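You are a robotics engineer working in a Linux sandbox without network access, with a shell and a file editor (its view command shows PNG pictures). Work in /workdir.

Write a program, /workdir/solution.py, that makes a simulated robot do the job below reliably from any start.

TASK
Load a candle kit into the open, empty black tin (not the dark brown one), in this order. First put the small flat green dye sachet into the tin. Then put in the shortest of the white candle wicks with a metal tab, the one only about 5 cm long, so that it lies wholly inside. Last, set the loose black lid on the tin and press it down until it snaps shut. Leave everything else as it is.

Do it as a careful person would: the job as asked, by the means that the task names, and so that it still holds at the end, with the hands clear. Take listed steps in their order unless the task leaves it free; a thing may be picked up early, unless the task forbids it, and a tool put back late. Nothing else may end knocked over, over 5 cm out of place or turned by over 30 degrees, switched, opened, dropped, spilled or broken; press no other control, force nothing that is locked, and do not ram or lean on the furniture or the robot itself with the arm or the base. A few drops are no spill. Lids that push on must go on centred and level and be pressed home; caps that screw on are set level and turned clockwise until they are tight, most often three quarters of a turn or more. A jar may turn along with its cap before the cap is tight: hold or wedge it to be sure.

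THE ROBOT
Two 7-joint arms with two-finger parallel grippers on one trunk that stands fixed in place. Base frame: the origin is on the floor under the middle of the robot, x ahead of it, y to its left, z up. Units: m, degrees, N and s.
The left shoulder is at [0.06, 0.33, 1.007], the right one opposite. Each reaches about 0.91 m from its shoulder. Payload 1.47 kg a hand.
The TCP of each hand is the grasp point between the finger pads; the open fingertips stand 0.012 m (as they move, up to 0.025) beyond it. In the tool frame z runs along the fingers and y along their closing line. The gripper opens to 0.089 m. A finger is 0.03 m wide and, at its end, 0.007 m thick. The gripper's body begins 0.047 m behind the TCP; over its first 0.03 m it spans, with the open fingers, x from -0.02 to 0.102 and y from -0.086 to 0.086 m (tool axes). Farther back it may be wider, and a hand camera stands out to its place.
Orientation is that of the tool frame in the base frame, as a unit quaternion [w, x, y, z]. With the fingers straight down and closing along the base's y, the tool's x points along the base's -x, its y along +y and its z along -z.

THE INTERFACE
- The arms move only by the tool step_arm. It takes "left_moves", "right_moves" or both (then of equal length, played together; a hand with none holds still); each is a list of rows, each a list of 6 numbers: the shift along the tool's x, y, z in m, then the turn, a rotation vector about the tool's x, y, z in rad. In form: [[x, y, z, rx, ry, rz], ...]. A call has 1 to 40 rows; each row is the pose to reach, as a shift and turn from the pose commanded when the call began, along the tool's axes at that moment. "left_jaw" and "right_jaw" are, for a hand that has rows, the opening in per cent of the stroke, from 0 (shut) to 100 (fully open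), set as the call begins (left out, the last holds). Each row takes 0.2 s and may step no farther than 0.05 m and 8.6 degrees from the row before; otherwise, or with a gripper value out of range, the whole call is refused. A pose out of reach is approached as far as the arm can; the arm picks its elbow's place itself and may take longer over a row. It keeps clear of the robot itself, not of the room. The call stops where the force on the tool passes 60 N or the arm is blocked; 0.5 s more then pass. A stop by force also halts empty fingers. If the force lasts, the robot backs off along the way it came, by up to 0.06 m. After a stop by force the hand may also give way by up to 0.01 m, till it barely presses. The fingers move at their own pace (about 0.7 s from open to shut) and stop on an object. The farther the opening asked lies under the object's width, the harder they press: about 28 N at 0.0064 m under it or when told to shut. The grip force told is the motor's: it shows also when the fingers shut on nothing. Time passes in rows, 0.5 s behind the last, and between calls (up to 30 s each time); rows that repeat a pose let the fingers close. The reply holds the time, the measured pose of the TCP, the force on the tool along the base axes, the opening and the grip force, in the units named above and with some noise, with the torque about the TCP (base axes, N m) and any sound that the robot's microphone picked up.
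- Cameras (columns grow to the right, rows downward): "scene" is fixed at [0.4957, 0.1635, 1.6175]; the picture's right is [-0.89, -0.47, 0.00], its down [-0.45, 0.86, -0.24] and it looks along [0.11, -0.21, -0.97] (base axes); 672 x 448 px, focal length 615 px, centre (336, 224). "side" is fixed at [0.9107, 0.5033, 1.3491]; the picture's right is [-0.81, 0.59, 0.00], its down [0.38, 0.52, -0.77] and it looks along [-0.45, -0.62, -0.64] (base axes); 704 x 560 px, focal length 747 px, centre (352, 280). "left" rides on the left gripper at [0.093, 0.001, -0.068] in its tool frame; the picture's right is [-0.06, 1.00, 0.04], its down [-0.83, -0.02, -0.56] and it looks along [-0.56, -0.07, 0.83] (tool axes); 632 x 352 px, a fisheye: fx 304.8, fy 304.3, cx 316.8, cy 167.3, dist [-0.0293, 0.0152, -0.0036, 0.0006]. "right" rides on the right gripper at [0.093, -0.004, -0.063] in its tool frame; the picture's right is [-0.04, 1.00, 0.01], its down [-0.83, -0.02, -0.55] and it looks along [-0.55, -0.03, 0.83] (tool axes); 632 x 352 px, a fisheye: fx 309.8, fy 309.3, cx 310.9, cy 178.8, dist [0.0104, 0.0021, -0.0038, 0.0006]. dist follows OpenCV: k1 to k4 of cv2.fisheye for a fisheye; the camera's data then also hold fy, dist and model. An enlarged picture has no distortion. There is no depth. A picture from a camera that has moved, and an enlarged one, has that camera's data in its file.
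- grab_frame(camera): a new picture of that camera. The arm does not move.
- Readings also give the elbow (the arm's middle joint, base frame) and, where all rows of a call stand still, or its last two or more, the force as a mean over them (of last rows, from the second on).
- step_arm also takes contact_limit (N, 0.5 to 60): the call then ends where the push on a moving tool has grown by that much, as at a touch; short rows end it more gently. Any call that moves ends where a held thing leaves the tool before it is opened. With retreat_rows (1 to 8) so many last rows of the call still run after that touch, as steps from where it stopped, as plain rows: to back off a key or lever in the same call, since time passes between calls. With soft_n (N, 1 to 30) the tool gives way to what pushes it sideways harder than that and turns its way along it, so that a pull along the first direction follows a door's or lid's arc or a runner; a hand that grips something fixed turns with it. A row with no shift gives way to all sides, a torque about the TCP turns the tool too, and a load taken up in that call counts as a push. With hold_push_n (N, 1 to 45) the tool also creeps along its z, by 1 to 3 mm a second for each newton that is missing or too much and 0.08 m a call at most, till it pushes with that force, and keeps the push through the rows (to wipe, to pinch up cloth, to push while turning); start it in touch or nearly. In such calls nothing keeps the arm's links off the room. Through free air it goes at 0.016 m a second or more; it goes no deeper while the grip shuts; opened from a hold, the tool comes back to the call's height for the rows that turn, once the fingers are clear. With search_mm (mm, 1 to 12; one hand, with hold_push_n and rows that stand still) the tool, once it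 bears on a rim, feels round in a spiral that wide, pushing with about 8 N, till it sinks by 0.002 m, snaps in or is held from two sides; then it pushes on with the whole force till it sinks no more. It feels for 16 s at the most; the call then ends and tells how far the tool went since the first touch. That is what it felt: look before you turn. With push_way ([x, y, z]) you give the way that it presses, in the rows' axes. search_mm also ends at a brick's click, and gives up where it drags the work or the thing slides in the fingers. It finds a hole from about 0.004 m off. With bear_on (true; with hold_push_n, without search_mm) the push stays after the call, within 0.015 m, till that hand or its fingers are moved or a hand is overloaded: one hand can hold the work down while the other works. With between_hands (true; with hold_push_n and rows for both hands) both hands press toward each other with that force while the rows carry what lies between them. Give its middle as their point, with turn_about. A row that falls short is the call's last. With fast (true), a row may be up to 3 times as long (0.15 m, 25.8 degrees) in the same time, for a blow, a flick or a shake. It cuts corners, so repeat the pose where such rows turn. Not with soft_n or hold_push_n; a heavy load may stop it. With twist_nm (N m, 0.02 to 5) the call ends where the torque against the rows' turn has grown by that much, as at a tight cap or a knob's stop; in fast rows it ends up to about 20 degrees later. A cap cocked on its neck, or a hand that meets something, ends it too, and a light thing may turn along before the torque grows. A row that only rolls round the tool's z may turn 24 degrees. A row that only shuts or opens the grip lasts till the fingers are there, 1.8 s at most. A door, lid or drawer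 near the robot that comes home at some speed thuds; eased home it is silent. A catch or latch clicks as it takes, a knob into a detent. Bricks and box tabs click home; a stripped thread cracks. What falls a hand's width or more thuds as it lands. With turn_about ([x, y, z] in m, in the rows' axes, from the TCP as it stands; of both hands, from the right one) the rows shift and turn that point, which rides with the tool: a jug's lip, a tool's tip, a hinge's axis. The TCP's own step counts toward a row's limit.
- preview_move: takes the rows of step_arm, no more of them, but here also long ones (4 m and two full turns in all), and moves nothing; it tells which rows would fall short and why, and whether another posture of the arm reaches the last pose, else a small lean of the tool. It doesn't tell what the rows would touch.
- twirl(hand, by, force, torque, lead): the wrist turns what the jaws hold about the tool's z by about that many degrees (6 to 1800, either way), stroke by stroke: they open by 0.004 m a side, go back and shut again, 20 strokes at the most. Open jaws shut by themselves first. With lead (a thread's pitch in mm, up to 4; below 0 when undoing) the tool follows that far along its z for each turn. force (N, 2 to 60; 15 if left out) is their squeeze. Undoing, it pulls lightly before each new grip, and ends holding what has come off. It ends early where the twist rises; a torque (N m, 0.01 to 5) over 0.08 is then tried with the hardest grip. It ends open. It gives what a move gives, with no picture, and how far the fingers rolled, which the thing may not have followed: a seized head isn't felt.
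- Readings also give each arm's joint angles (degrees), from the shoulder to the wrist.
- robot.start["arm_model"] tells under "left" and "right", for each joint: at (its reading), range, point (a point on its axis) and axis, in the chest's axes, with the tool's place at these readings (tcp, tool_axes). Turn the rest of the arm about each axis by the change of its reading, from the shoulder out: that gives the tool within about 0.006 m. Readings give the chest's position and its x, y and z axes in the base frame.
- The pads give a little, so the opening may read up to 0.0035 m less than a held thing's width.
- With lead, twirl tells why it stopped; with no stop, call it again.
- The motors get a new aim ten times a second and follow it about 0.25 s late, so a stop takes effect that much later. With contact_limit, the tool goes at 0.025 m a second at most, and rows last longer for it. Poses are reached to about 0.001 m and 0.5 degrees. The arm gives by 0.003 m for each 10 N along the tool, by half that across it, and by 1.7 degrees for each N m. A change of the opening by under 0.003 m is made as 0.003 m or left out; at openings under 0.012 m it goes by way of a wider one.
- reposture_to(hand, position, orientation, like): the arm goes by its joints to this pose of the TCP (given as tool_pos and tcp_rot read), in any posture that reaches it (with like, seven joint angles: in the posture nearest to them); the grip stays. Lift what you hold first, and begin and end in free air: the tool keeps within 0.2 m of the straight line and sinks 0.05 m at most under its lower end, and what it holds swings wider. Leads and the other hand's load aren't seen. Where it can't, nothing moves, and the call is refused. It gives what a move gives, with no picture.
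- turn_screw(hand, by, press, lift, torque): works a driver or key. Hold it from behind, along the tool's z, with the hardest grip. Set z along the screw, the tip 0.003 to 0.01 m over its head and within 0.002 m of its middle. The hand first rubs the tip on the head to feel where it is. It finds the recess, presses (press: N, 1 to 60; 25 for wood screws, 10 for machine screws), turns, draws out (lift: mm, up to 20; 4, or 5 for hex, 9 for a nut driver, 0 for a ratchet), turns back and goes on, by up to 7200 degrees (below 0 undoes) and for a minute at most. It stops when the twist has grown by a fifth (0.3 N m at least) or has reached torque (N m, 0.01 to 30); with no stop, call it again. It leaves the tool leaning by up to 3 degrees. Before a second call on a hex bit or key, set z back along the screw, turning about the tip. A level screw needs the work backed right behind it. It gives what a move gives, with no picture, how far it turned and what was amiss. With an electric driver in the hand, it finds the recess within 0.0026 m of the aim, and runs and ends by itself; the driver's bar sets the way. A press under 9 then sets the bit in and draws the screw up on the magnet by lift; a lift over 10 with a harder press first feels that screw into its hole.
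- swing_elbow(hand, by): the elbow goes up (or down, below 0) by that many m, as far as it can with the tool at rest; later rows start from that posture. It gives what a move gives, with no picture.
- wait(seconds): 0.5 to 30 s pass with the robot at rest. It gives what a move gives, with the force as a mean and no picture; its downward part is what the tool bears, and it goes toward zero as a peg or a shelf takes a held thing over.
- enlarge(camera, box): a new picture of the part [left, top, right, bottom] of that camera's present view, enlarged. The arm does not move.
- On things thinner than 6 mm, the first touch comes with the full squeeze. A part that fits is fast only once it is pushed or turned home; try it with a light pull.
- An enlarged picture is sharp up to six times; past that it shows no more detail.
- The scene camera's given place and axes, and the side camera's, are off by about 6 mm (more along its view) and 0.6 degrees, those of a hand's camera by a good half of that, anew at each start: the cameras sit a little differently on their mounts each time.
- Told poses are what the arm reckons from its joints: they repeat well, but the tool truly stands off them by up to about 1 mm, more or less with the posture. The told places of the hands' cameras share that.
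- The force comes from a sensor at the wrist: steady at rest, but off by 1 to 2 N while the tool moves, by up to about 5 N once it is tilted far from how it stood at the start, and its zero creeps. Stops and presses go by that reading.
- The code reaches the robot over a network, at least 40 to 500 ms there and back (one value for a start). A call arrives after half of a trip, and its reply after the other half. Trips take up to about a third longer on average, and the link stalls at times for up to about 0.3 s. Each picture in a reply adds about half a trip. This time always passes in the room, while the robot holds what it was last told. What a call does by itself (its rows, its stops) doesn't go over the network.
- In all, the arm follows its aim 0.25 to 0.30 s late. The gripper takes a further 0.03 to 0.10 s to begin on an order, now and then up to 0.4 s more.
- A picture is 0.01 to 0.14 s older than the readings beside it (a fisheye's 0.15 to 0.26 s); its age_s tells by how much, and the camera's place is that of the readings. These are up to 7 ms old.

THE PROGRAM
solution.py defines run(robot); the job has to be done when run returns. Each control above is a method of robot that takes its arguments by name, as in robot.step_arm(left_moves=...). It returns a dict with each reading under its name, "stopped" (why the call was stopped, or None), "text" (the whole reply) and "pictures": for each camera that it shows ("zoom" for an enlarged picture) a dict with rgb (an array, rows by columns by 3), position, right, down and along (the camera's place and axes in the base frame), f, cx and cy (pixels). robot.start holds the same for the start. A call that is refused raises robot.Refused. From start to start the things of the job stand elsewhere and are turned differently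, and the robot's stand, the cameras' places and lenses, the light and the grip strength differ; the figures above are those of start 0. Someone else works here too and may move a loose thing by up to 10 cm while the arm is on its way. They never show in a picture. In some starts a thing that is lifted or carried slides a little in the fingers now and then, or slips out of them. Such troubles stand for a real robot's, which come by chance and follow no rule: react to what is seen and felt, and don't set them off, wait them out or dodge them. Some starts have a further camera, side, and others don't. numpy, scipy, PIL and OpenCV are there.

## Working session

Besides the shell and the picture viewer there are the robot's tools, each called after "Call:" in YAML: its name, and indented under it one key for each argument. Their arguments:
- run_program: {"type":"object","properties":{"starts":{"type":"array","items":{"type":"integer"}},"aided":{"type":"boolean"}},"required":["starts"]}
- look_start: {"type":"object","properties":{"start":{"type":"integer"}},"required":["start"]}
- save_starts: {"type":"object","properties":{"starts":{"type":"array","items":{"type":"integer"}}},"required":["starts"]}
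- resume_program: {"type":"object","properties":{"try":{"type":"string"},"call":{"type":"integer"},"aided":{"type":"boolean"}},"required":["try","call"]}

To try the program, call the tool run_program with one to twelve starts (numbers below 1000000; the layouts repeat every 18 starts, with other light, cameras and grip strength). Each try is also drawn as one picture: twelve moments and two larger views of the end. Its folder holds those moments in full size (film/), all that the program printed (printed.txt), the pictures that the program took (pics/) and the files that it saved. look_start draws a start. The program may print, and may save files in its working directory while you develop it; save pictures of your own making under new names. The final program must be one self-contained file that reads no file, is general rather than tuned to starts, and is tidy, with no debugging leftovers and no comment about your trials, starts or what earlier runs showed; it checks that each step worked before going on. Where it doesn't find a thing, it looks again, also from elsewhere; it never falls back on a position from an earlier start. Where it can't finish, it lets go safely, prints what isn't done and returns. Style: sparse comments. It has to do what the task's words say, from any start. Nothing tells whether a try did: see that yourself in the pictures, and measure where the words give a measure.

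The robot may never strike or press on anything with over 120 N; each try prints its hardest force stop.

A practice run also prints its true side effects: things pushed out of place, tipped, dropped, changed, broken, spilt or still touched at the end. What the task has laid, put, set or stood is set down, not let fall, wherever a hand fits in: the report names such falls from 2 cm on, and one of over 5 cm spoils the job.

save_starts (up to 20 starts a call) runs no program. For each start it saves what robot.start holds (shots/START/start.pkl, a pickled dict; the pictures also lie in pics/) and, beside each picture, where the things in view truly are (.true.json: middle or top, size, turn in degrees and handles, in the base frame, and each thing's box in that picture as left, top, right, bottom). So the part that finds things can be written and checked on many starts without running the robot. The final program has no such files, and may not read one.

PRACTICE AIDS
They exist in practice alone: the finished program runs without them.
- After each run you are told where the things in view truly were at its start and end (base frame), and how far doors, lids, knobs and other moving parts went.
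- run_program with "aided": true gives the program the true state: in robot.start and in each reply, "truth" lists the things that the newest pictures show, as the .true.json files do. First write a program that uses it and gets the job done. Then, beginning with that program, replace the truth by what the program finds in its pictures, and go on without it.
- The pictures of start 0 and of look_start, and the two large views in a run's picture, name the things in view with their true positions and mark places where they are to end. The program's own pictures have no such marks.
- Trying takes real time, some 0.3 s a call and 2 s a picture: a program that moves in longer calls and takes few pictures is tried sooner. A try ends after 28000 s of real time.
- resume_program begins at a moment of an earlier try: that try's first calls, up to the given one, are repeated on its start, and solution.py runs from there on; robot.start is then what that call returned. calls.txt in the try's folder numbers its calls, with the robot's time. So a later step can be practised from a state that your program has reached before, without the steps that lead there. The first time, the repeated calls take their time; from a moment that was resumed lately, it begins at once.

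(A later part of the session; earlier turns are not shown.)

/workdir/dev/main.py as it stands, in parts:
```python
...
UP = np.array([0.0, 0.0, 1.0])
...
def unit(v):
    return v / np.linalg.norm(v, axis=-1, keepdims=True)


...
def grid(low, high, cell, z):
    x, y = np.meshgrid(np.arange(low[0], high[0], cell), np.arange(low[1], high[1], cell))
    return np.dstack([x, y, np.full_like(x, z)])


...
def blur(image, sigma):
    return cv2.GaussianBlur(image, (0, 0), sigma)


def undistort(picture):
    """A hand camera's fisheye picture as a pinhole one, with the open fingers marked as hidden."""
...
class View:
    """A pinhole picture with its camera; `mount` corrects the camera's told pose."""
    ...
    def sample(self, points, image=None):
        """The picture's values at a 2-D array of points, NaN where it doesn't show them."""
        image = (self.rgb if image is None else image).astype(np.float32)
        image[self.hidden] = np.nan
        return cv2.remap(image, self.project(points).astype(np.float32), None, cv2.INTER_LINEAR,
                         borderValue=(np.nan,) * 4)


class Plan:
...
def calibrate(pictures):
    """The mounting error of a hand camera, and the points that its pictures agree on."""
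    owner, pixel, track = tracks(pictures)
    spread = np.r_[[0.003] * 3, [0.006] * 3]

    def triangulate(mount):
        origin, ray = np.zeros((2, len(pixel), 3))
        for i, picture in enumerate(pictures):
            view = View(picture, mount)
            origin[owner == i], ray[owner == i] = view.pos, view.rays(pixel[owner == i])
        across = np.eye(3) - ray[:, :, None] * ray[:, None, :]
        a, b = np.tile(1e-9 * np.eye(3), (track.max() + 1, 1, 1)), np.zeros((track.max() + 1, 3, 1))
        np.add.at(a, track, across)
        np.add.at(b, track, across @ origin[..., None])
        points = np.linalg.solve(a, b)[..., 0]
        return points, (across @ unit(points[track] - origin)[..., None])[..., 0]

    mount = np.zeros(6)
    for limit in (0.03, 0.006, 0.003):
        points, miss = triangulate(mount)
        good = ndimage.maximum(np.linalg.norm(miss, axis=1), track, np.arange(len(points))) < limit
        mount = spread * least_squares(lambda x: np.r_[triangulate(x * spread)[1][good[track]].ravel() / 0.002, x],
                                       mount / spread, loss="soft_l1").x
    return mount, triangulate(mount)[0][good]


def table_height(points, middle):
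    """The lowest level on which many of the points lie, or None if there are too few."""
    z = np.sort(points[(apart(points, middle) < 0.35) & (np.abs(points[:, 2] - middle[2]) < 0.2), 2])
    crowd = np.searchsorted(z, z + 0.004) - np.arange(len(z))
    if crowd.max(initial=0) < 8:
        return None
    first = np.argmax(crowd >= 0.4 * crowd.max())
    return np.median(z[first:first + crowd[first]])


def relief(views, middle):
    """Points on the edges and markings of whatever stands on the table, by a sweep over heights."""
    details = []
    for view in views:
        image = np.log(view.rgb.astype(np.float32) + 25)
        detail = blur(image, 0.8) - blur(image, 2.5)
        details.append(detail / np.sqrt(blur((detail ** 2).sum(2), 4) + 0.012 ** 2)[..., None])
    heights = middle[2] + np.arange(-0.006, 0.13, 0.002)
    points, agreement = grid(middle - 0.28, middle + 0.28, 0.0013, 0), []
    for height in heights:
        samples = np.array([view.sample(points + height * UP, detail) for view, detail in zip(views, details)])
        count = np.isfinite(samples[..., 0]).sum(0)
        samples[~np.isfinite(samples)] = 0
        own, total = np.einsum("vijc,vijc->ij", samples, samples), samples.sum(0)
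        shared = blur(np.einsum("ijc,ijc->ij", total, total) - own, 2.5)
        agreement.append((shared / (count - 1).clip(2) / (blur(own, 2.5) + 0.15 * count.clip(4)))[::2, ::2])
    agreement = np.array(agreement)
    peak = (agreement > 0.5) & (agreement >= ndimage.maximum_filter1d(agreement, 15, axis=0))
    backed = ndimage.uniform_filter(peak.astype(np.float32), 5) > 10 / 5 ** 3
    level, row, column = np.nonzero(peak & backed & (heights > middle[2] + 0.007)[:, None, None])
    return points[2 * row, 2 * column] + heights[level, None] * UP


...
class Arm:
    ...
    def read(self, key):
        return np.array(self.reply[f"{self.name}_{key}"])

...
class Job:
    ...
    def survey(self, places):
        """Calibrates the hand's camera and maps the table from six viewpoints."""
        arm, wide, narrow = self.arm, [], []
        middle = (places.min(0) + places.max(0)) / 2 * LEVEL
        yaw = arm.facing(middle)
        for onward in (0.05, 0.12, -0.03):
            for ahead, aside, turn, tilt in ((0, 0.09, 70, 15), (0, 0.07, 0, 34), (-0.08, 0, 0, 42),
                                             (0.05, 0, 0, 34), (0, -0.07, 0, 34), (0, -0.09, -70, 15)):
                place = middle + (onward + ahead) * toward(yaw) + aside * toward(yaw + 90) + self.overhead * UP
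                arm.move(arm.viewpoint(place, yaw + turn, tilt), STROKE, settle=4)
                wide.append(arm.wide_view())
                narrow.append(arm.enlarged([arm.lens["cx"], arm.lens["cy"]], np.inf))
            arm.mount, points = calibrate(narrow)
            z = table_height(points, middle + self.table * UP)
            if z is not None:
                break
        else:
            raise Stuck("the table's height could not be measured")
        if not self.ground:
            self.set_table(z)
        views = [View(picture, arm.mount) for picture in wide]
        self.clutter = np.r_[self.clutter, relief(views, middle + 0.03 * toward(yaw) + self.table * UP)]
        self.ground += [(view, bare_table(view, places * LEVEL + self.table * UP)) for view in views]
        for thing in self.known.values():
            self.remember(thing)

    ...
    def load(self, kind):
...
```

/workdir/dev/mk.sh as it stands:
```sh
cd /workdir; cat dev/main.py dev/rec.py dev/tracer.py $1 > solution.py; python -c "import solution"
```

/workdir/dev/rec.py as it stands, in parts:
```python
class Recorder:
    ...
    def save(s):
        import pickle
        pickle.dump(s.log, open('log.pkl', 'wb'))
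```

```bash
cd /workdir; ls runs/025_start67; ls runs/025_start67/pics | head -30; cat dev/tracer.py; cat dev/rec.py; cat dev/replay.py; cat dev/logs.py; cat dev/tagpics.py; cat /tmp/st.py
```

```text
calls.txt
film
film.png
log.pkl
pics
printed.txt
solution.py
trace.txt
000_left.json
000_left.png
000_right.json
000_right.png
000_scene.json
000_scene.png
000_side.json
000_side.png
004_scene.json
004_scene.png
007_right.json
007_right.png
008_zoom.json
008_zoom.png
010_right.json
010_right.png
012_zoom.json
012_zoom.png
014_right.json
014_right.png
015_zoom.json
015_zoom.png
018_right.json
018_right.png
019_zoom.json
019_zoom.png
021_right.json
021_right.png
022_zoom.json
022_zoom.png


np.set_printoptions(precision=4, suppress=True, linewidth=200)
def _s(x):
    if isinstance(x, Thing): return f'<{x.kind} {x.pos} d{x.size*1000:.1f} s{x.score:.2f} y{x.yaw:.0f}>'
    if isinstance(x, Pose): return f'<{x.pos} y{x.yaw:.0f} t{x.tilt:.0f}>'
    if isinstance(x, Grasp): return f'<G {_s(x.pose)} o{x.opening*1000:.0f} c{x.cost:.1f}>'
    if isinstance(x, Arm): return x.name
    if isinstance(x, (View, Job)): return ''
    return str(x)[:80]
_D = [0]; _R = []; _LOG = []
def _out(t): _LOG.append(f'{len(_R[0].log)-1:3d} ' + ' ' * _D[0] + t)
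def _wrap(f, name, pre=True):
    def g(*a, **k):
        args = ' '.join(_s(x) for x in a)
        if pre: _out(f'{name} {args}'); old = _R[0].tag; _R[0].tag = name
        _D[0] += 1
        try: r = f(*a, **k)
        finally: _D[0] -= 1
        if pre: _R[0].tag = old
        if r is not None: _out(f'={name} {"" if pre else args} -> {_s(r)}')
        return r
    return g
for _n in 'survey locate inspect is_as_tall pick reach_for drag_clear seat_lid pinch clasp put_back carry_over_tin place_sachet place_wick tuck_in is_inside line_up_lid place_lid lid_on_tin press set_table'.split():
    if hasattr(Job, _n): setattr(Job, _n, _wrap(getattr(Job, _n), _n))
fit_round = _wrap(fit_round, 'fit', False)
_move = Arm.move
def _m(s, goal, *a, **k):
    r = _move(s, goal, *a, **k)
    _out(f'. {s.name[0]} {_s(goal)} e{((s.read("tool_pos")-goal.pos)*1000).round(1)} F{s.read("force")} w{s.read("gripper_width")*1000:.1f}/{s.read("grip_force")} {s.reply.get("heard","")} {"" if r else "STOP "+str(s.reply["stopped"])[28:70]}')
    return r
Arm.move = _m
_run = run
def run(robot):
    r = Recorder(robot); _R[:] = [r]
    try: _run(r)
    finally:
        r.save(); open('trace.txt', 'w').write('\n'.join(_LOG) + '\n')
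        print('calls', len(r.log), 'picks', sum(' pick ' in l for l in _LOG), 'lineups', sum(' line_up_lid' in l for l in _LOG), 'presses', sum(' press ' in l for l in _LOG), 'tucks', sum(' tuck_in' in l for l in _LOG), 'drags', sum(' drag_clear' in l for l in _LOG))
import pickle as _pk
class _P(_pk.Pickler):
    def persistent_id(s, o):
        if isinstance(o, Recorder): return 'robot'
        if isinstance(o, type) and o in (Job, Arm, View, Thing, Pose, Grasp): return o.__name__
class _U(_pk.Unpickler):
    def persistent_load(s, k): return _R[0] if k == 'robot' else globals()[k]
def _keep(f):
    def g(job, *a):
        _P(open(f'state{len(_R[0].log)-1}.pkl', 'wb')).dump(job); return f(job, *a)
    return g
Job.load = _keep(Job.load); Job.shut = _keep(Job.shut)
def _job(run, call): return _U(open(f'/workdir/runs/{run}/state{call}.pkl', 'rb')).load()
def _T(n): 
    t = _R[0].T.get({'tin': 'black tin', 'lid': 'black tin lid', 'wick': 'very short tabbed candle wick', 'sachet': 'green dye sachet'}[n])
    return t and f"{n} {t['centre']} y{t['yaw']} t{t['tilt']} z{t['foot_top_z']}"

class Recorder:
    def __init__(s, robot):
        s._r = robot; s.start = robot.start; s.Refused = robot.Refused; s.log = [('start', {}, s._strip(robot.start), None)]; s.tag = None
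        s.T = {t['name']: t for t in robot.start.get('truth', [])}
    def _strip(s, r):
        r = dict(r)
        if r.get('pictures'):
            import cv2
            r['pictures'] = {k: dict(v, rgb=cv2.imencode('.png', v['rgb'])[1]) for k, v in r['pictures'].items()}
        return r
    def __getattr__(s, n):
        def f(**kw):
            r = getattr(s._r, n)(**kw)
            s.T.update({t['name']: t for t in r.get('truth', [])})
            s.log.append((n, kw, s._strip(r), s.tag)); return r
        return f
    def save(s):
        import pickle
        pickle.dump(s.log, open('log.pkl', 'wb'))
# Rebuilds a Job's state offline from a run's log, up to the entry of a given method.
import sys,pickle,importlib.util,copy; sys.path.insert(0,'/workdir/dev')
import cv2,numpy as np
class Fake:
    class Refused(Exception): pass
    def __init__(s,run):
        s.L=pickle.load(open(f'/workdir/runs/{run}/log.pkl','rb')); s.i=0; s.start=s.get()
    def get(s):
        r=copy.deepcopy(s.L[s.i][2])
        for v in (r.get('pictures') or {}).values(): v['rgb']=cv2.imdecode(v['rgb'],1)
        return r
    def __getattr__(s,n):
        if n.startswith('_'): raise AttributeError(n)
        def f(**kw):
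            s.i+=1; assert s.L[s.i][0]==n,(s.i,n,s.L[s.i][0]); return s.get()
        return f
import pickle,glob,cv2,numpy as np,sys
def load(run):
    L=pickle.load(open(f'/workdir/runs/{run}/log.pkl','rb')); T={}
    out=[]; last={}
    for n,kw,r,tag in L:
        T=dict(T); T.update({t['name']:t for t in r.get('truth',[])})
        for v in (r.get('pictures') or {}).values(): v['rgb']=cv2.imdecode(v['rgb'],1)
        r={**last,**r}; last={k:v for k,v in r.items() if k.startswith(('left_','right_','clock'))}
        out.append(dict(call=n,kw=kw,r=r,tag=(tag or '').replace('very short tabbed candle ','').replace('green dye ','').replace('black tin lid','lid').replace('black ',''),T=T,pic=next(iter(r['pictures'].values())) if r.get('pictures') else None))
    return out
def sheet(ims,out,cols,w,labels=None):
    ims=[cv2.resize(m if m.ndim==3 else np.dstack([m]*3),(w,int(m.shape[0]*w/m.shape[1])),interpolation=cv2.INTER_AREA) for m in ims]
    H=max(m.shape[0] for m in ims); rows=(len(ims)+cols-1)//cols
    o=np.zeros((rows*H,cols*w,3),np.uint8)
    for i,m in enumerate(ims):
        m=np.ascontiguousarray(m[...,::-1].astype(np.uint8))
        if labels: cv2.putText(m,str(labels[i]),(3,14),0,0.45,(0,0,0),3); cv2.putText(m,str(labels[i]),(3,14),0,0.45,(0,255,255),1)
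        o[i//cols*H:i//cols*H+m.shape[0],i%cols*w:i%cols*w+w]=m
    cv2.imwrite('/workdir/pics/'+out,o)
if __name__=='__main__':
    L=[e for e in load(sys.argv[1])[1:] if e['pic'] and not e['tag'].startswith('sc')]
    sheet([e['pic']['rgb'] for e in L],'m1.png',6,320,[e['tag'] for e in L])
import sys; sys.path.insert(0,'/workdir/dev')
from logs import *
tags=sys.argv[1].split(','); ims=[];lab=[]
for run in sys.argv[2:]:
    run=run.replace('runs/','')
    for i,e in enumerate(load(run)):
        if i and e['pic'] and e['tag'] in tags: ims.append(e['pic']['rgb']); lab.append(f'{run[9:]} {i} {e["tag"]}')
n=len(ims); cols=3 if n<=6 else 4 if n<=12 else 6 if n<=30 else 8
sheet(ims,'m1.png',cols,1560//cols,lab); print(n)
import sys,os,time; sys.path[:0]=['/workdir','/workdir/dev']
from replay import Fake
import solution as S
for run in sys.argv[1:]:
    os.makedirs('/tmp/rp',exist_ok=True); os.chdir('/tmp/rp'); os.system('rm -f state*')
    try: S.run(Fake(run))
    except (AssertionError,IndexError) as e: print('diverged',e)
    os.system(f'cp state* /workdir/runs/{run}/; ls state*')
```

```bash
cd /workdir; python dev/tagpics.py survey runs/025_start67; cat > /tmp/th.py <<'E'
import sys; sys.path[:0]=['/workdir/dev']
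from logs import *
import main as S
run=sys.argv[1]
L=load(run)
nar=[e['pic'] for e in L if e['tag']=='survey' and e['call']=='enlarge'][:6]
m,p=S.calibrate(nar)
print(m,len(p))
z=np.sort(p[:,2]); h,b=np.histogram(z,np.arange(0.66,0.92,0.002))
for a,c in zip(b,h):
    if c: print(round(a,3),c)
np.save('/tmp/p.npy',p)
E
python /tmp/th.py 025_start67
```

```text
12
[-0.00018259  0.00263595 -0.00265397 -0.00301947 -0.00121701 -0.0011384 ] 53
0.788 6
0.792 4
0.796 1
0.798 1
0.8 4
0.802 5
0.804 10
0.806 2
0.808 2
0.812 1
0.814 1
0.826 1
0.828 4
0.83 1
0.842 1
0.844 1
0.846 1
0.848 2
0.85 2
0.852 2
0.854 1
```

View /workdir/pics/m1.png

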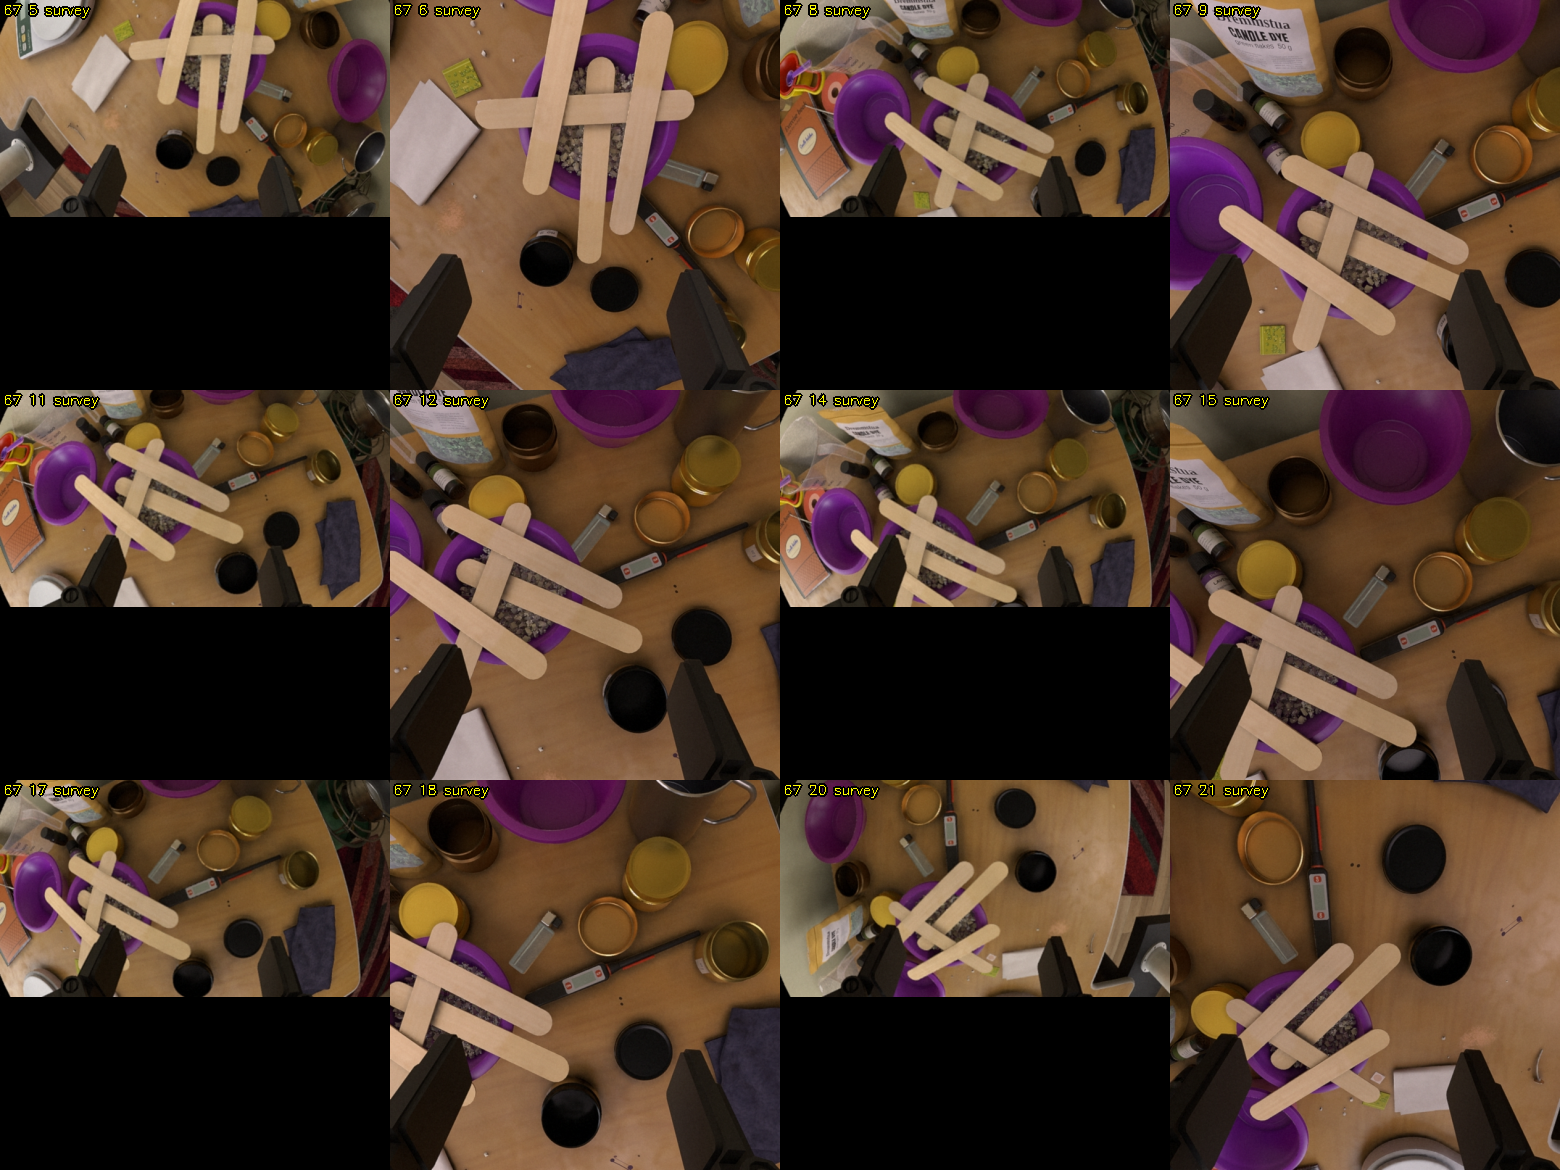

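```bash
cd /workdir; cat > /tmp/th2.py <<'E'
import sys,glob,re,time; sys.path[:0]=['/workdir/dev']
from logs import *
import main as S
def sweep(views,middle,heights,s1,s2,cell,mask=False):
    det=[]
    for v in views:
        im=np.log(v.rgb.astype(np.float32).mean(2)+25)
        d=S.blur(im,s1)-S.blur(im,s2)
        d=d/np.sqrt(S.blur(d**2,2*s2)+0.002**2)
        det.append(d)
    pts=S.grid(middle-0.3,middle+0.3,cell,0); out=[]
    for h in heights:
        sm=np.nan_to_num(np.array([v.sample(pts+h*S.UP,d) for v,d in zip(views,det)]))
        own=(sm**2).sum()
        out.append(((sm.sum(0)**2).sum()-own)/own)
    return np.array(out)
for run in sorted(glob.glob('runs/01[67]_*')+glob.glob('runs/025_*')):
    run=run[5:]
    try: L=load(run); tr=open(f'runs/{run}/trace.txt').read()
    except Exception as e: continue
    zs=[float(x) for x in re.findall(r'set_table +([0-9.]+)',tr)]
    nar=[e['pic'] for e in L if e['tag']=='survey' and e['call']=='enlarge'][:6]
    wide=[S.undistort(e['pic']) for e in L if e['tag']=='survey' and e['call']=='grab_frame'][:6]
    m,p=S.calibrate(nar)
    mid=np.mean([v['position'] for v in nar],0)
    H=np.arange(0.6,0.88,0.002); res=[]
    for pics,s1,s2,cell in ((wide,0.8,2.5,0.002),(nar,2,6,0.002)):
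        t=time.time()
        a=sweep([S.View(q,m) for q in pics],mid,H,s1,s2,cell); i=a.argmax()
        far=np.abs(H-H[i])>0.009
        c=np.polyfit(H[i-1:i+2],a[i-1:i+2],2)
        res.append(f'{1000*(-c[1]/2/c[0]-zs[-1]):5.1f} pk {a[i]:.3f} 2nd {a[far].max():.3f} t{time.time()-t:.1f}')
    print(run,len(p),f'{zs[-1]:.4f} feat {1000*(zs[0]-zs[-1]):5.1f} |',' | '.join(res),nar[0]['rgb'].shape)
E
python /tmp/th2.py
```

```text
016_start55 113 0.7062 feat  -0.3 |  -2.5 pk 0.973 2nd 0.596 t3.4 |   0.5 pk 1.544 2nd 1.131 t3.4 (632, 632, 3)
016_start56 73 0.7654 feat   1.7 |  -0.5 pk 1.098 2nd 0.622 t3.4 |   1.1 pk 1.747 2nd 1.077 t3.4 (632, 632, 3)
017_start54 88 0.7204 feat   0.4 |  -0.8 pk 1.010 2nd 0.458 t3.4 |   1.1 pk 1.643 2nd 1.007 t3.5 (632, 632, 3)
017_start57 68 0.6902 feat   1.3 |   0.5 pk 0.887 2nd 0.487 t3.7 |   2.7 pk 1.446 2nd 1.097 t3.2 (632, 632, 3)
017_start58 95 0.6933 feat   0.7 |  -0.3 pk 1.176 2nd 0.634 t3.5 |   2.4 pk 1.645 2nd 1.172 t3.3 (632, 632, 3)
017_start59 167 0.6768 feat   0.5 |  -0.3 pk 1.109 2nd 0.740 t3.6 |   1.3 pk 1.728 2nd 1.316 t3.6 (632, 632, 3)
017_start60 78 0.6791 feat  -0.8 |  -0.9 pk 0.776 2nd 0.451 t3.6 |   0.9 pk 1.712 2nd 1.233 t3.2 (632, 632, 3)
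017_start61 131 0.7213 feat   0.3 |   1.5 pk 1.264 2nd 0.926 t3.4 |   2.2 pk 1.761 2nd 1.444 t3.4 (632, 632, 3)
025_start62 120 0.7653 feat   0.1 |   1.6 pk 1.170 2nd 0.856 t3.6 |   1.8 pk 1.801 2nd 1.445 t3.7 (632, 632, 3)
025_start63 133 0.7906 feat  -0.8 |  -0.2 pk 0.601 2nd 0.532 t3.4 |   2.1 pk 1.592 2nd 1.361 t3.6 (632, 632, 3)
025_start64 95 0.7109 feat   2.5 |  -0.6 pk 1.171 2nd 0.733 t3.3 |   2.6 pk 1.711 2nd 1.393 t3.4 (632, 632, 3)
025_start65 70 0.7718 feat   1.5 |   0.6 pk 0.738 2nd 0.442 t3.8 |   1.3 pk 1.365 2nd 0.867 t3.6 (632, 632, 3)
025_start66 103 0.7604 feat   0.5 |   1.8 pk 0.705 2nd 0.466 t3.8 |   3.3 pk 1.574 2nd 1.163 t3.8 (632, 632, 3)
025_start67 53 0.8037 feat   0.0 |  -8.4 pk 0.416 2nd 0.373 t3.6 |  -8.4 pk 0.922 2nd 0.784 t3.8 (632, 632, 3)
025_start68 87 0.7946 feat   1.7 |  -0.1 pk 1.002 2nd 0.556 t3.7 |   2.1 pk 1.634 2nd 1.082 t4.1 (632, 632, 3)
025_start69 133 0.7710 feat  -0.2 |   0.3 pk 1.134 2nd 0.777 t3.6 |   1.8 pk 1.735 2nd 1.380 t3.4 (632, 632, 3)
025_start70 53 0.7944 feat   1.3 |   0.6 pk 1.093 2nd 0.528 t3.6 |   2.9 pk 1.614 2nd 1.063 t3.6 (632, 632, 3)
025_start71 77 0.6929 feat   1.4 |   0.7 pk 0.821 2nd 0.476 t3.5 |   2.5 pk 1.509 2nd 1.132 t3.5 (632, 632, 3)
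```

```bash
cd /workdir; cat > /tmp/th3.py <<'E'
import sys,glob,re,time,pickle,os; sys.path[:0]=['/workdir/dev']
from logs import *
import main as S
from scipy import ndimage
if not os.path.exists('/tmp/sv.pkl'):
  D=[]
  for run in sorted(glob.glob('runs/01[67]_*')+glob.glob('runs/025_*')):
    run=run[5:]
    try: L=load(run); tr=open(f'runs/{run}/trace.txt').read()
    except Exception as e: continue
    zs=[float(x) for x in re.findall(r'set_table +([0-9.]+)',tr)]
    if run.endswith('67'): zs.append(0.788)
    nar=[e['pic'] for e in L if e['tag']=='survey' and e['call']=='enlarge'][:6]
    wide=[S.undistort(e['pic']) for e in L if e['tag']=='survey' and e['call']=='grab_frame'][:6]
    m,p=S.calibrate(nar)
    D.append((run,zs,nar,wide,m,p))
  pickle.dump(D,open('/tmp/sv.pkl','wb'))
D=pickle.load(open('/tmp/sv.pkl','rb'))
def sweep(views,middle,heights,s1,s2,cell,quiet):
    det=[]
    for v in views:
        im=np.log(v.rgb.astype(np.float32).mean(2)+25)
        d=S.blur(im,s1)-S.blur(im,s2)
        q=ndimage.maximum_filter(np.abs(d),int(4*s2)+1)<quiet
        det.append(d*q*(im>np.log(75)))
    pts=S.grid(middle-0.3,middle+0.3,cell,0); out=[]
    for h in heights:
        sm=np.nan_to_num(np.array([v.sample(pts+h*S.UP,d) for v,d in zip(views,det)]))
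        own=(sm**2).sum()
        out.append(((sm.sum(0)**2).sum()-own)/own)
    return np.array(out)
for run,zs,nar,wide,m,p in D:
    mid=np.mean([v['position'] for v in nar],0)
    H=np.arange(0.6,0.88,0.003); res=[]
    for pics,s1,s2,cell,q in ((wide,0.8,2.5,0.003,0.03),(nar,1.5,4,0.003,0.025),(nar,2,6,0.003,0.03)):
        t=time.time()
        a=sweep([S.View(q,m) for q in pics],mid,H,s1,s2,cell,q); i=a.argmax()
        far=np.abs(H-H[i])>0.01
        c=np.polyfit(H[i-1:i+2],a[i-1:i+2],2) if 0<i<len(H)-1 else [1,0]
        res.append(f'{1000*(-c[1]/2/c[0]-zs[-1]):5.1f} pk {a[i]:.3f} 2nd {a[far].max():.3f} t{time.time()-t:.1f}')
    print(run,len(p),f'{zs[-1]:.4f} feat {1000*(zs[0]-zs[-1]):5.1f} |',' | '.join(res))
E
python /tmp/th3.py
```

```text
016_start55 113 0.7062 feat  -0.3 |  -3.9 pk 1.530 2nd 0.620 t1.2 |  -1.7 pk 2.685 2nd 1.032 t1.2 |  -1.8 pk 2.717 2nd 1.456 t1.2
016_start56 73 0.7654 feat   1.7 |  -1.9 pk 1.467 2nd 0.591 t1.4 |   0.1 pk 2.689 2nd 0.793 t1.1 |   0.1 pk 2.864 2nd 1.281 t1.1
017_start54 88 0.7204 feat   0.4 |  -2.6 pk 1.424 2nd 0.398 t1.2 |  -0.6 pk 2.579 2nd 0.749 t1.0 |  -0.6 pk 2.766 2nd 1.215 t1.0
017_start57 68 0.6902 feat   1.3 |  -0.9 pk 0.949 2nd 0.365 t1.2 |   0.3 pk 2.020 2nd 0.687 t1.0 |   0.5 pk 2.369 2nd 1.182 t1.1
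017_start58 95 0.6933 feat   0.7 |  -1.6 pk 1.742 2nd 0.762 t1.1 |   0.2 pk 2.733 2nd 1.006 t1.0 |   0.2 pk 2.720 2nd 1.416 t1.0
017_start59 167 0.6768 feat   0.5 |  -2.3 pk 1.443 2nd 0.723 t1.1 |  -0.2 pk 2.852 2nd 1.622 t1.0 |  -0.4 pk 2.981 2nd 1.979 t1.0
017_start60 78 0.6791 feat  -0.8 |  -3.4 pk 0.712 2nd 0.260 t1.1 |  -1.0 pk 1.976 2nd 0.781 t1.0 |  -1.0 pk 2.443 2nd 1.332 t1.1
017_start61 131 0.7213 feat   0.3 |  -0.2 pk 1.920 2nd 1.074 t1.1 |  -1.0 pk 2.736 2nd 1.520 t1.0 |  -1.2 pk 2.788 2nd 1.990 t1.0
025_start62 120 0.7653 feat   0.1 |  -0.0 pk 1.682 2nd 0.881 t1.2 |  -0.0 pk 2.761 2nd 1.450 t1.1 |  -0.1 pk 3.010 2nd 1.998 t1.1
025_start63 133 0.7906 feat  -0.8 |  -4.7 pk 0.554 2nd 0.328 t1.2 |  -1.1 pk 1.924 2nd 1.118 t1.1 |  -1.3 pk 2.245 2nd 1.635 t1.0
025_start64 95 0.7109 feat   2.5 |  -1.8 pk 1.622 2nd 0.756 t1.2 |   0.5 pk 2.731 2nd 1.429 t1.1 |   0.5 pk 2.771 2nd 1.821 t1.0
025_start65 70 0.7718 feat   1.5 |  -1.5 pk 0.721 2nd 0.228 t1.2 |   0.2 pk 1.882 2nd 0.585 t1.1 |   0.4 pk 2.367 2nd 1.072 t1.1
025_start66 103 0.7604 feat   0.5 |  -0.9 pk 0.607 2nd 0.266 t1.2 |   0.9 pk 1.790 2nd 0.916 t1.1 |   1.2 pk 2.079 2nd 1.290 t1.0
025_start67 53 0.7880 feat  15.7 |   3.2 pk 0.373 2nd 0.245 t1.2 |   1.7 pk 1.175 2nd 0.575 t1.1 |   1.3 pk 1.394 2nd 0.878 t1.1
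025_start68 87 0.7946 feat   1.7 |  -1.6 pk 1.330 2nd 0.536 t1.2 |   0.6 pk 2.470 2nd 0.776 t1.1 |   0.5 pk 2.603 2nd 1.206 t1.0
025_start69 133 0.7710 feat  -0.2 |  -2.2 pk 1.549 2nd 0.849 t1.2 |  -0.0 pk 2.584 2nd 1.432 t1.2 |  -0.1 pk 2.762 2nd 1.911 t1.3
025_start70 53 0.7944 feat   1.3 |  -0.3 pk 1.524 2nd 0.529 t1.3 |   2.0 pk 2.636 2nd 0.889 t1.1 |   1.9 pk 2.827 2nd 1.363 t1.0
025_start71 77 0.6929 feat   1.4 |  -1.8 pk 0.912 2nd 0.394 t1.2 |   0.2 pk 2.199 2nd 0.943 t1.2 |   0.3 pk 2.294 2nd 1.352 t1.1
```

```bash
cd /workdir; cp dev/main.py dev/main_025.py; python - <<'E'
s=open('dev/main.py').read()
old=s[s.index('def table_height('):s.index('def relief(')]
new='''def table_height(views, middle):
    """The height at which the views agree best on the table's faint grain, or None if they don't agree."""
    grains = []
    for view in views:
        grey = view.rgb.mean(2, np.float32)
        grain = blur(np.log(grey + 25), 1.5) - blur(np.log(grey + 25), 4)
        strength = ndimage.maximum_filter(np.abs(grain), 17)
        grains.append(grain * (strength < np.percentile(strength, 55)) * (grey > 0.5 * np.median(grey)))
    heights = middle[2] + np.arange(-0.2, 0.2, 0.002)
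    points, agreement = grid(middle - 0.3, middle + 0.3, 0.003, 0), []
    for height in heights:
        samples = np.nan_to_num([view.sample(points + height * UP, grain) for view, grain in zip(views, grains)])
        agreement.append((samples.sum(0) ** 2).sum() / ((samples ** 2).sum() + 1e-9) - 1)
    return heights[np.argmax(agreement)] if max(agreement) > 0.6 else None


'''
s=s.replace(old,new)
s=s.replace('''    """The mounting error of a hand camera, and the points that its pictures agree on."""''','''    """The mounting error of a hand camera: the one with which its pictures agree best."""''')
s=s.replace('''        return points, (across @ unit(points[track] - origin)[..., None])[..., 0]
''','''        return (across @ unit(points[track] - origin)[..., None])[..., 0]
''')
s=s.replace('''    def triangulate(mount):''','''    def misses(mount):''')
s=s.replace('''        points, miss = triangulate(mount)
        good = ndimage.maximum(np.linalg.norm(miss, axis=1), track, np.arange(len(points))) < limit
        mount = spread * least_squares(lambda x: np.r_[triangulate(x * spread)[1][good[track]].ravel() / 0.002, x],
                                       mount / spread, loss="soft_l1").x
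    return mount, triangulate(mount)[0][good]
''','''        good = ndimage.maximum(np.linalg.norm(misses(mount), axis=1), track, track) < limit
        mount = spread * least_squares(lambda x: np.r_[misses(x * spread)[good].ravel() / 0.002, x],
                                       mount / spread, loss="soft_l1").x
    return mount
''')
s=s.replace('''            arm.mount, points = calibrate(narrow)
            z = table_height(points, middle + self.table * UP)
''','''            arm.mount = calibrate(narrow)
            z = table_height([View(picture, arm.mount) for picture in narrow], middle + self.table * UP)
''')
open('dev/main.py','w').write(s)
E
cat > /tmp/th4.py <<'E'
import sys,pickle,time; sys.path[:0]=['/workdir/dev']
import numpy as np, main as S
for run,zs,nar,wide,m,p in pickle.load(open('/tmp/sv.pkl','rb')):
    mid=np.mean([v['position'] for v in nar],0); mid[2]-=0.36
    t=time.time(); m2=S.calibrate(nar); z=S.table_height([S.View(q,m2) for q in nar],mid)
    print(run,np.abs(m-m2).max().round(6),round(mid[2],3),round(zs[-1],3),round(1000*(z-zs[-1]),1),round(time.time()-t,1))
E
python /tmp/th4.py; for s in 63 66; do echo == $s; grep -vE '=fit' runs/025_start$s/trace.txt | awk '/line_up_lid/{f=1} f' | cut -c1-190 | head -90; done
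```

```text
016_start55 0.0 0.689 0.706 -1.6 2.9
016_start56 0.0 0.715 0.765 -0.1 2.9
017_start54 0.0 0.671 0.72 -1.2 2.7
017_start57 0.0 0.65 0.69 1.6 2.8
017_start58 0.0 0.655 0.693 1.9 2.9
017_start59 0.0 0.656 0.677 0.9 3.2
017_start60 0.0 0.666 0.679 1.3 3.2
017_start61 0.0 0.72 0.721 4.4 3.1
025_start62 0.0 0.778 0.765 2.4 2.9
025_start63 0.0 0.807 0.791 2.3 3.1
025_start64 0.0 0.722 0.711 3.0 2.9
025_start65 0.0 0.741 0.772 0.8 3.3
025_start66 0.0 0.724 0.76 2.1 2.8
025_start67 0.0 0.759 0.788 5.3 3.1
025_start68 0.0 0.778 0.795 1.8 2.9
025_start69 0.0 0.775 0.771 0.1 3.0
025_start70 0.0 0.758 0.794 3.2 3.2
025_start71 0.0 0.656 0.693 2.9 3.2
== 63
 78  line_up_lid 
 79   . r <[ 0.7539 -0.1703  0.861 ] y36 t28> e[-0.6 -0.2  0.5] F[-1.1  0.2 -0.1] w72.1/23.3  
 80   . r <[ 0.5803 -0.1484  0.861 ] y53 t28> e[-0.4 -0.8 -0.1] F[-0.7  0.7  0. ] w72.1/23.0  
 82  =line_up_lid  -> <[ 0.6282 -0.0826  0.8532] y53 t28>
 82  seat_lid  <[ 0.6282 -0.0826  0.8532] y53 t28> 12
 83   . r <[ 0.6211 -0.0922  0.8677] y53 t40> e[-0.1 -1.2  0.1] F[-1.1  0.6 -0.3] w72.1/22.9  
 84   . r <[ 0.6211 -0.0922  0.8477] y53 t40> e[ 0.  -0.8  3.8] F[-1.3  0.8  0.7] w72.1/24.0  STOP d): the force on the tool changed by as mu
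 85   . r <[ 0.6211 -0.093   0.8525] y54 t40> e[0.  0.  0.2] F[-1.   0.7  0.2] w72.1/22.8  
 86   . r <[ 0.6264 -0.085   0.8525] y53 t40> e[0.3 0.1 0. ] F[-1.5  0.7 -0.1] w72.1/23.3  
 87   . r <[ 0.6312 -0.0786  0.8472] y53 t28> e[-0.3 -0.   0.2] F[-1.   0.5  0. ] w72.1/23.7  
 88   . r <[ 0.6309 -0.079   0.8372] y53 t28> e[0.5 0.5 5.8] F[-1.1  0.5  1. ] w72.1/23.4 snap STOP d): the force on the tool changed by as mu
 88  =seat_lid  -> True
 89  . r <[ 0.6314 -0.0785  0.844 ] y54 t28> e[-1.4 -0.9 -0.4] F[-1.   0.8 -0.3] w72.1/23.2  
 90  . r <[ 0.6301 -0.0822  0.844 ] y54 t28> e[-1.3 -0.3 -0.2] F[-0.7  0.7  0.1] w72.1/23.3  
 91  . r <[ 0.6301 -0.0822  0.844 ] y54 t28> e[-1.2 -0.2 -0.1] F[-0.7  0.4  0. ] w85.3/0.0  
 92  . r <[ 0.6301 -0.0822  0.864 ] y54 t28> e[-1.4 -0.6 -0.5] F[-0.6  0.8  0. ] w85.3/0.0  
 92 put_back 
 92 lid_on_tin 
 93  . r <[ 0.6301 -0.0822  0.9245] y54 t28> e[-1.2 -0.6 -0.3] F[-1.   0.9 -0.1] w88.7/0.0  
 94  . r <[ 0.5813 -0.0969  0.9245] y24 t28> e[-0.3 -0.3 -0.1] F[-1.2  0.4 -0.1] w88.7/0.1  
 95 =lid_on_tin  -> True
 95 put_back 
 96 . r <[ 0.5083 -0.1295  1.0694] y24 t28> e[-0.4  0.4  0.6] F[-0.8  0.6  0.2] w88.7/0.2  
== 66
 97  line_up_lid 
 98   . r <[ 0.8142 -0.0984  0.8301] y0 t28> e[0.2 0.3 0.1] F[-0.1 -0.8  0.2] w68.3/24.3  
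 99   . r <[ 0.6756 -0.011   0.8301] y11 t28> e[ 0.7  0.1 -0. ] F[-0.1 -0.4 -0.4] w68.3/24.9  
101  =line_up_lid  -> <[0.7525 0.0039 0.8225] y11 t28>
101  seat_lid  <[0.7525 0.0039 0.8225] y11 t28> 12
102   . r <[0.7405 0.0016 0.8373] y11 t40> e[ 0.4  0.5 -0.2] F[-0.6 -0.5 -0.3] w68.3/24.9  
103   . r <[0.7405 0.0016 0.8173] y11 t40> e[0.7 0.1 2.1] F[-0.5 -0.7  0.5] w68.3/24.6  STOP d): the force on the tool changed by as mu
104   . r <[0.7412 0.0017 0.8204] y10 t40> e[-0.2 -0.1 -0.5] F[-0.4 -0.7 -0.4] w68.3/25.2  
105   . r <[0.7494 0.0033 0.8204] y11 t40> e[-0.4 -0.3 -0.5] F[-0.5 -0.6 -0.4] w68.3/24.6  
106   . r <[0.7574 0.0048 0.8165] y11 t28> e[-0.5  0.2 -0.2] F[-0.3 -0.4 -0.4] w68.3/24.7  
107   . r <[0.7569 0.0047 0.8065] y11 t28> e[0.4 0.3 6.6] F[-0.3 -0.6  1. ] w68.3/25.0  STOP d): the force on the tool changed by as mu
107  =seat_lid  -> True
108  . r <[0.7573 0.005  0.8141] y11 t28> e[-0.9 -0.2  0. ] F[-0.1 -0.3 -0.5] w68.3/24.9  
109  . r <[0.754  0.0043 0.8141] y11 t28> e[-0.4  0.1 -0.4] F[-0.1 -0.4 -0.3] w68.3/24.9  
110  . r <[0.754  0.0043 0.8141] y11 t28> e[-1.  -1.1 -0.3] F[-0.2 -0.4 -0.4] w83.7/0.0  
111  . r <[0.754  0.0043 0.8341] y11 t28> e[-0.6 -0.2 -0.4] F[-0.1 -0.2 -0.6] w83.7/0.1  
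111 put_back 
111 lid_on_tin 
112  . r <[0.754  0.0043 0.8964] y11 t28> e[-0.6 -0.6 -0.6] F[-0.2 -0.5 -0.3] w88.8/0.1  
113  . r <[ 0.7117 -0.0182  0.8964] y26 t28> e[-1.  -0.2 -0.1] F[-0.1  0.1 -0.6] w88.8/0.0  
114 =lid_on_tin  -> True
114 press  [0.7526 0.0033 0.8036]
115  . r <[ 0.7424 -0.0015  0.8884] y26 t18> e[-0.7 -0.1 -0.1] F[ 0.   0.2 -0.6] w0.0/22.5  
116  . r <[0.7591 0.0065 0.8433] y26 t18> e[-0.9 -0.1 -0.5] F[ 0.2  0.1 -0.4] w0.0/22.8  
117  . r <[0.7591 0.0065 0.8193] y26 t18> e[-0.6 -0.2  9.1] F[0.1 0.  0.4] w0.0/22.2  STOP d): the force on the tool changed by as mu
118  . r <[0.7585 0.0063 0.8259] y26 t18> e[0.5 0.2 2.3] F[-0.6 -0.5  3. ] w0.0/21.3  
119  . r <[0.7579 0.006  0.8234] y26 t18> e[0.9 0.5 4.7] F[0.4 0.  4.7] w0.0/22.5  
120  . r <[0.7577 0.0058 0.8209] y26 t18> e[0.8 0.4 7.1] F[0.4 0.6 6.3] w0.0/21.5  
121  . r <[0.7577 0.006  0.8184] y26 t18> e[1.6 0.7 9.4] F[-1.1 -0.5  9.3] w0.0/22.4  
122  . r <[0.7568 0.0055 0.8159] y26 t18> e[ 2.2  1.  11.8] F[ 0.5  0.6 10.8] w0.0/21.9  
123  . r <[0.7564 0.0054 0.8134] y26 t18> e[ 2.6  1.  14.2] F[ 0.1  0.3 12.6] w0.0/22.0  
124  . r <[0.7559 0.0054 0.8109] y26 t18> e[ 3.2  1.  16.7] F[ 0.1 -0.2 15.2] w0.0/22.2  
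125  . r <[0.7553 0.0052 0.8084] y26 t18> e[ 3.9  1.5 19.1] F[-0.6 -0.5 17.2] w0.0/22.4  
126  . r <[0.7545 0.0048 0.8059] y26 t18> e[ 4.9  1.9 21.5] F[-1.  -0.2 19.7] w0.0/21.5  
127  . r <[0.7534 0.0043 0.8034] y26 t18> e[ 5.9  2.3 24. ] F[ 0.1  0.1 20.8] w0.0/22.0  
128  . r <[0.7527 0.0041 0.8009] y26 t18> e[ 6.1  2.3 26.5] F[ 0.9  0.5 23.3] w0.0/22.1  
129  . r <[0.7525 0.004  0.7984] y26 t18> e[ 6.5  2.6 28.9] F[ 0.6  0.  25.1] w0.0/21.7  
130  . r <[0.7521 0.0037 0.7959] y26 t18> e[ 7.   3.  31.4] F[-0.5 -0.2 27. ] w0.0/21.9  
131  . r <[0.7514 0.0033 0.7934] y26 t18> e[ 7.7  3.4 33.9] F[-0.2 -0.2 29.5] w0.0/22.1  
132  . r <[0.7508 0.0029 0.7909] y26 t18> e[ 8.8  3.7 37.9] F[-0.9  0.1  2.4] w0.0/21.8  STOP ): the arm was blocked; the commanded pose
133  . r <[0.7585 0.0063 0.8314] y26 t18> e[-0.9 -0.1 -2. ] F[ 0.   0.1 -0.4] w0.0/22.4  
134  . r <[0.7585 0.0063 0.8374] y26 t18> e[-0.5 -0.3 -2. ] F[ 0.2  0.1 -0.4] w0.0/23.2  
135  . r <[0.7486 0.0015 0.8716] y26 t18> e[-0.1  0.6 -2.2] F[ 0.1  0.1 -0.6] w0.0/22.5  
135 press  [0.7706 0.0033 0.8036]
136  . r <[0.7486 0.0015 0.8874] y26 t18> e[-0.3  0.2 -1.8] F[ 0.  -0.2 -0.5] w0.0/22.4  
137  . r <[ 0.7551 -0.0039  0.8874] y25 t22> e[ 0.  -0.1 -1.8] F[ 0.1  0.1 -0.8] w0.0/22.6  
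138  . r <[0.7754 0.0056 0.8438] y25 t22> e[ 0.6 -0.1 -1.8] F[ 0.1 -0.1 -0.7] w0.0/22.8  
139  . r <[0.7754 0.0056 0.8198] y25 t22> e[ 0.4 -0.1  9.1] F[-0.3 -0.1  0. ] w0.0/22.0  STOP d): the force on the tool changed by as mu
140  . r <[0.7758 0.0055 0.8264] y25 t22> e[0.3 0.2 2.2] F[ 0.3 -0.5  2.8] w0.0/22.6  
141  . r <[0.7755 0.0052 0.8239] y25 t22> e[0.6 0.6 4.6] F[ 0.1 -0.1  4.1] w0.0/21.6  
142  . r <[0.7752 0.0049 0.8214] y25 t22> e[0.9 0.9 7. ] F[-0.6 -0.2  6.3] w0.0/22.2  
143  . r <[0.7748 0.0046 0.8189] y25 t22> e[1.6 0.9 9.3] F[-0.2  0.4  7.5] w0.0/22.4  
144  . r <[0.7742 0.0046 0.8164] y25 t22> e[ 2.3  1.  11.6] F[-0.7 -0.2 10.1] w0.0/22.4  
145  . r <[0.7734 0.0045 0.8139] y25 t22> e[ 3.1  1.3 14.1] F[ 0.1 -0.5 11.4] w0.0/22.0  
146  . r <[0.7727 0.0041 0.8114] y25 t22> e[ 3.5  1.7 16.4] F[ 0.2  0.  13.9] w0.0/22.1  
147  . r <[0.7723 0.0038 0.8089] y25 t22> e[ 4.2  1.8 18.5] F[-0.1 -0.4 15.4] w0.0/22.0  
148  . r <[0.7716 0.0037 0.8064] y25 t22> e[ 4.5  1.8 20.8] F[ 0.6  0.1 17.2] w0.0/22.3  
149  . r <[0.7714 0.0037 0.8039] y25 t22> e[ 5.   1.9 23.3] F[-0.5 -0.5 19.7] w0.0/22.0  
150  . r <[0.7707 0.0035 0.8014] y25 t22> e[ 5.9  2.4 25.7] F[ 0.5 -0.3 21.4] w0.0/21.7  
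151  . r <[0.77   0.0031 0.7989] y25 t22> e[ 6.8  2.8 28.2] F[-0.6 -0.7 24.1] w0.0/21.8  
152  . r <[0.7689 0.0025 0.7964] y25 t22> e[ 7.5  3.3 30.6] F[ 0.8  0.  25.8] w0.0/22.2  
153  . r <[0.7684 0.0022 0.7939] y25 t22> e[ 7.7  3.6 33. ] F[ 0.7  0.5 27. ] w0.0/22.1  
154  . r <[0.7682 0.0019 0.7914] y25 t22> e[ 9.4  3.7 37.6] F[-0.9 -0.1  3. ] w0.0/22.1  STOP ): the arm was blocked; the commanded pose
155  . r <[0.7758 0.0055 0.8319] y25 t22> e[-1.  0. -3.] F[0.3 0.1 0.3] w0.0/21.7  
156  . r <[0.7758 0.0055 0.8379] y25 t22> e[-0.5  0.  -2.7] F[ 0.1  0.1 -0.7] w0.0/22.7  
157  . r <[0.7641 0.     0.8703] y25 t22> e[-0.2  0.1 -3.9] F[-0.1  0.1 -1.1] w0.0/22.7  
157 press  [0.7526 0.0213 0.8036]
158  . r <[0.7641 0.     0.8879] y25 t22> e[-0.3 -0.  -2.9] F[ 0.   0.4 -0.9] w0.0/22.6  
159  . r <[0.7399 0.0149 0.8879] y27 t20> e[-0.5  0.2 -2.5] F[-0.2  0.2 -0.6] w0.0/22.8  
160  . r <[0.7582 0.0242 0.8436] y27 t20> e[-0.6  0.5 -2.6] F[ 0.   0.1 -0.2] w0.0/22.8  
161  . r <[0.7582 0.0242 0.8196] y27 t20> e[-0.4  0.2  9.2] F[ 0.  -0.2  0.3] w0.0/21.9  STOP d): the force on the tool changed by as mu
162  . r <[0.7578 0.0244 0.8263] y27 t20> e[0.2 0.2 2.3] F[-0.2 -0.1  1.8] w0.0/22.1  
163  . r <[0.7576 0.0242 0.8238] y27 t20> e[0.4 0.2 4.7] F[0.3 0.3 3.9] w0.0/22.2  
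164  . r <[0.7574 0.0242 0.8213] y27 t20> e[0.9 0.4 6.9] F[-0.3 -0.1  5.8] w0.0/22.1  
165  . r <[0.7569 0.024  0.8188] y27 t20> e[1.7 0.6 9.3] F[-0.6  0.3  8.5] w0.0/21.8  
166  . r <[0.756  0.0238 0.8163] y27 t20> e[ 2.5  0.9 11.6] F[ 0.2  0.2 10.3] w0.0/22.0  
167  . r <[0.7553 0.0236 0.8138] y27 t20> e[ 2.7  1.1 14.1] F[ 0.5  0.3 12.1] w0.0/21.9  
168  . r <[0.7552 0.0233 0.8113] y27 t20> e[ 3.   1.6 16.5] F[ 0.   0.  14.6] w0.0/21.8  
169  . r <[0.7548 0.0228 0.8088] y27 t20> e[ 3.6  2.1 18.8] F[ 0.   0.5 16. ] w0.0/22.4  
170  . r <[0.7542 0.0224 0.8063] y27 t20> e[ 4.3  2.4 20.9] F[ 0.1  1.  17.9] w0.0/21.8  
171  . r <[0.7535 0.0221 0.8038] y27 t20> e[ 4.8  2.6 23.3] F[ 0.2  0.5 20.5] w0.0/22.5  
172  . r <[0.753  0.0219 0.8013] y27 t20> e[ 5.5  2.9 25.8] F[-0.6  0.1 22.4] w0.0/22.4  
173  . r <[0.7522 0.0215 0.7988] y27 t20> e[ 6.3  3.3 28.3] F[-0.1  0.2 24.5] w0.0/22.3  
174  . r <[0.7515 0.0212 0.7963] y27 t20> e[ 6.9  3.4 30.6] F[ 0.   0.8 25.8] w0.0/22.1  
175  . r <[0.7509 0.0211 0.7938] y27 t20> e[ 7.4  3.5 33. ] F[ 0.2  0.2 28.6] w0.0/22.3  
176  . r <[0.7505 0.0209 0.7913] y27 t20> e[ 8.8  4.  37.5] F[-1.2 -0.6  2.9] w0.0/22.1  STOP ): the arm was blocked; the commanded pose
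177  . r <[0.7578 0.0244 0.8318] y27 t20> e[-0.6  0.4 -3. ] F[-0.1 -0.2  0.4] w0.0/21.7  
178  . r <[0.7578 0.0244 0.8378] y27 t20> e[-0.2  0.2 -3.2] F[-0.1 -0.1 -0.9] w0.0/22.8  
179  . r <[0.7472 0.019  0.871 ] y27 t20> e[-0.5 -0.1 -3.8] F[ 0.  -0.1 -1. ] w0.0/22.8  
179 press  [0.7346 0.0033 0.8036]
```

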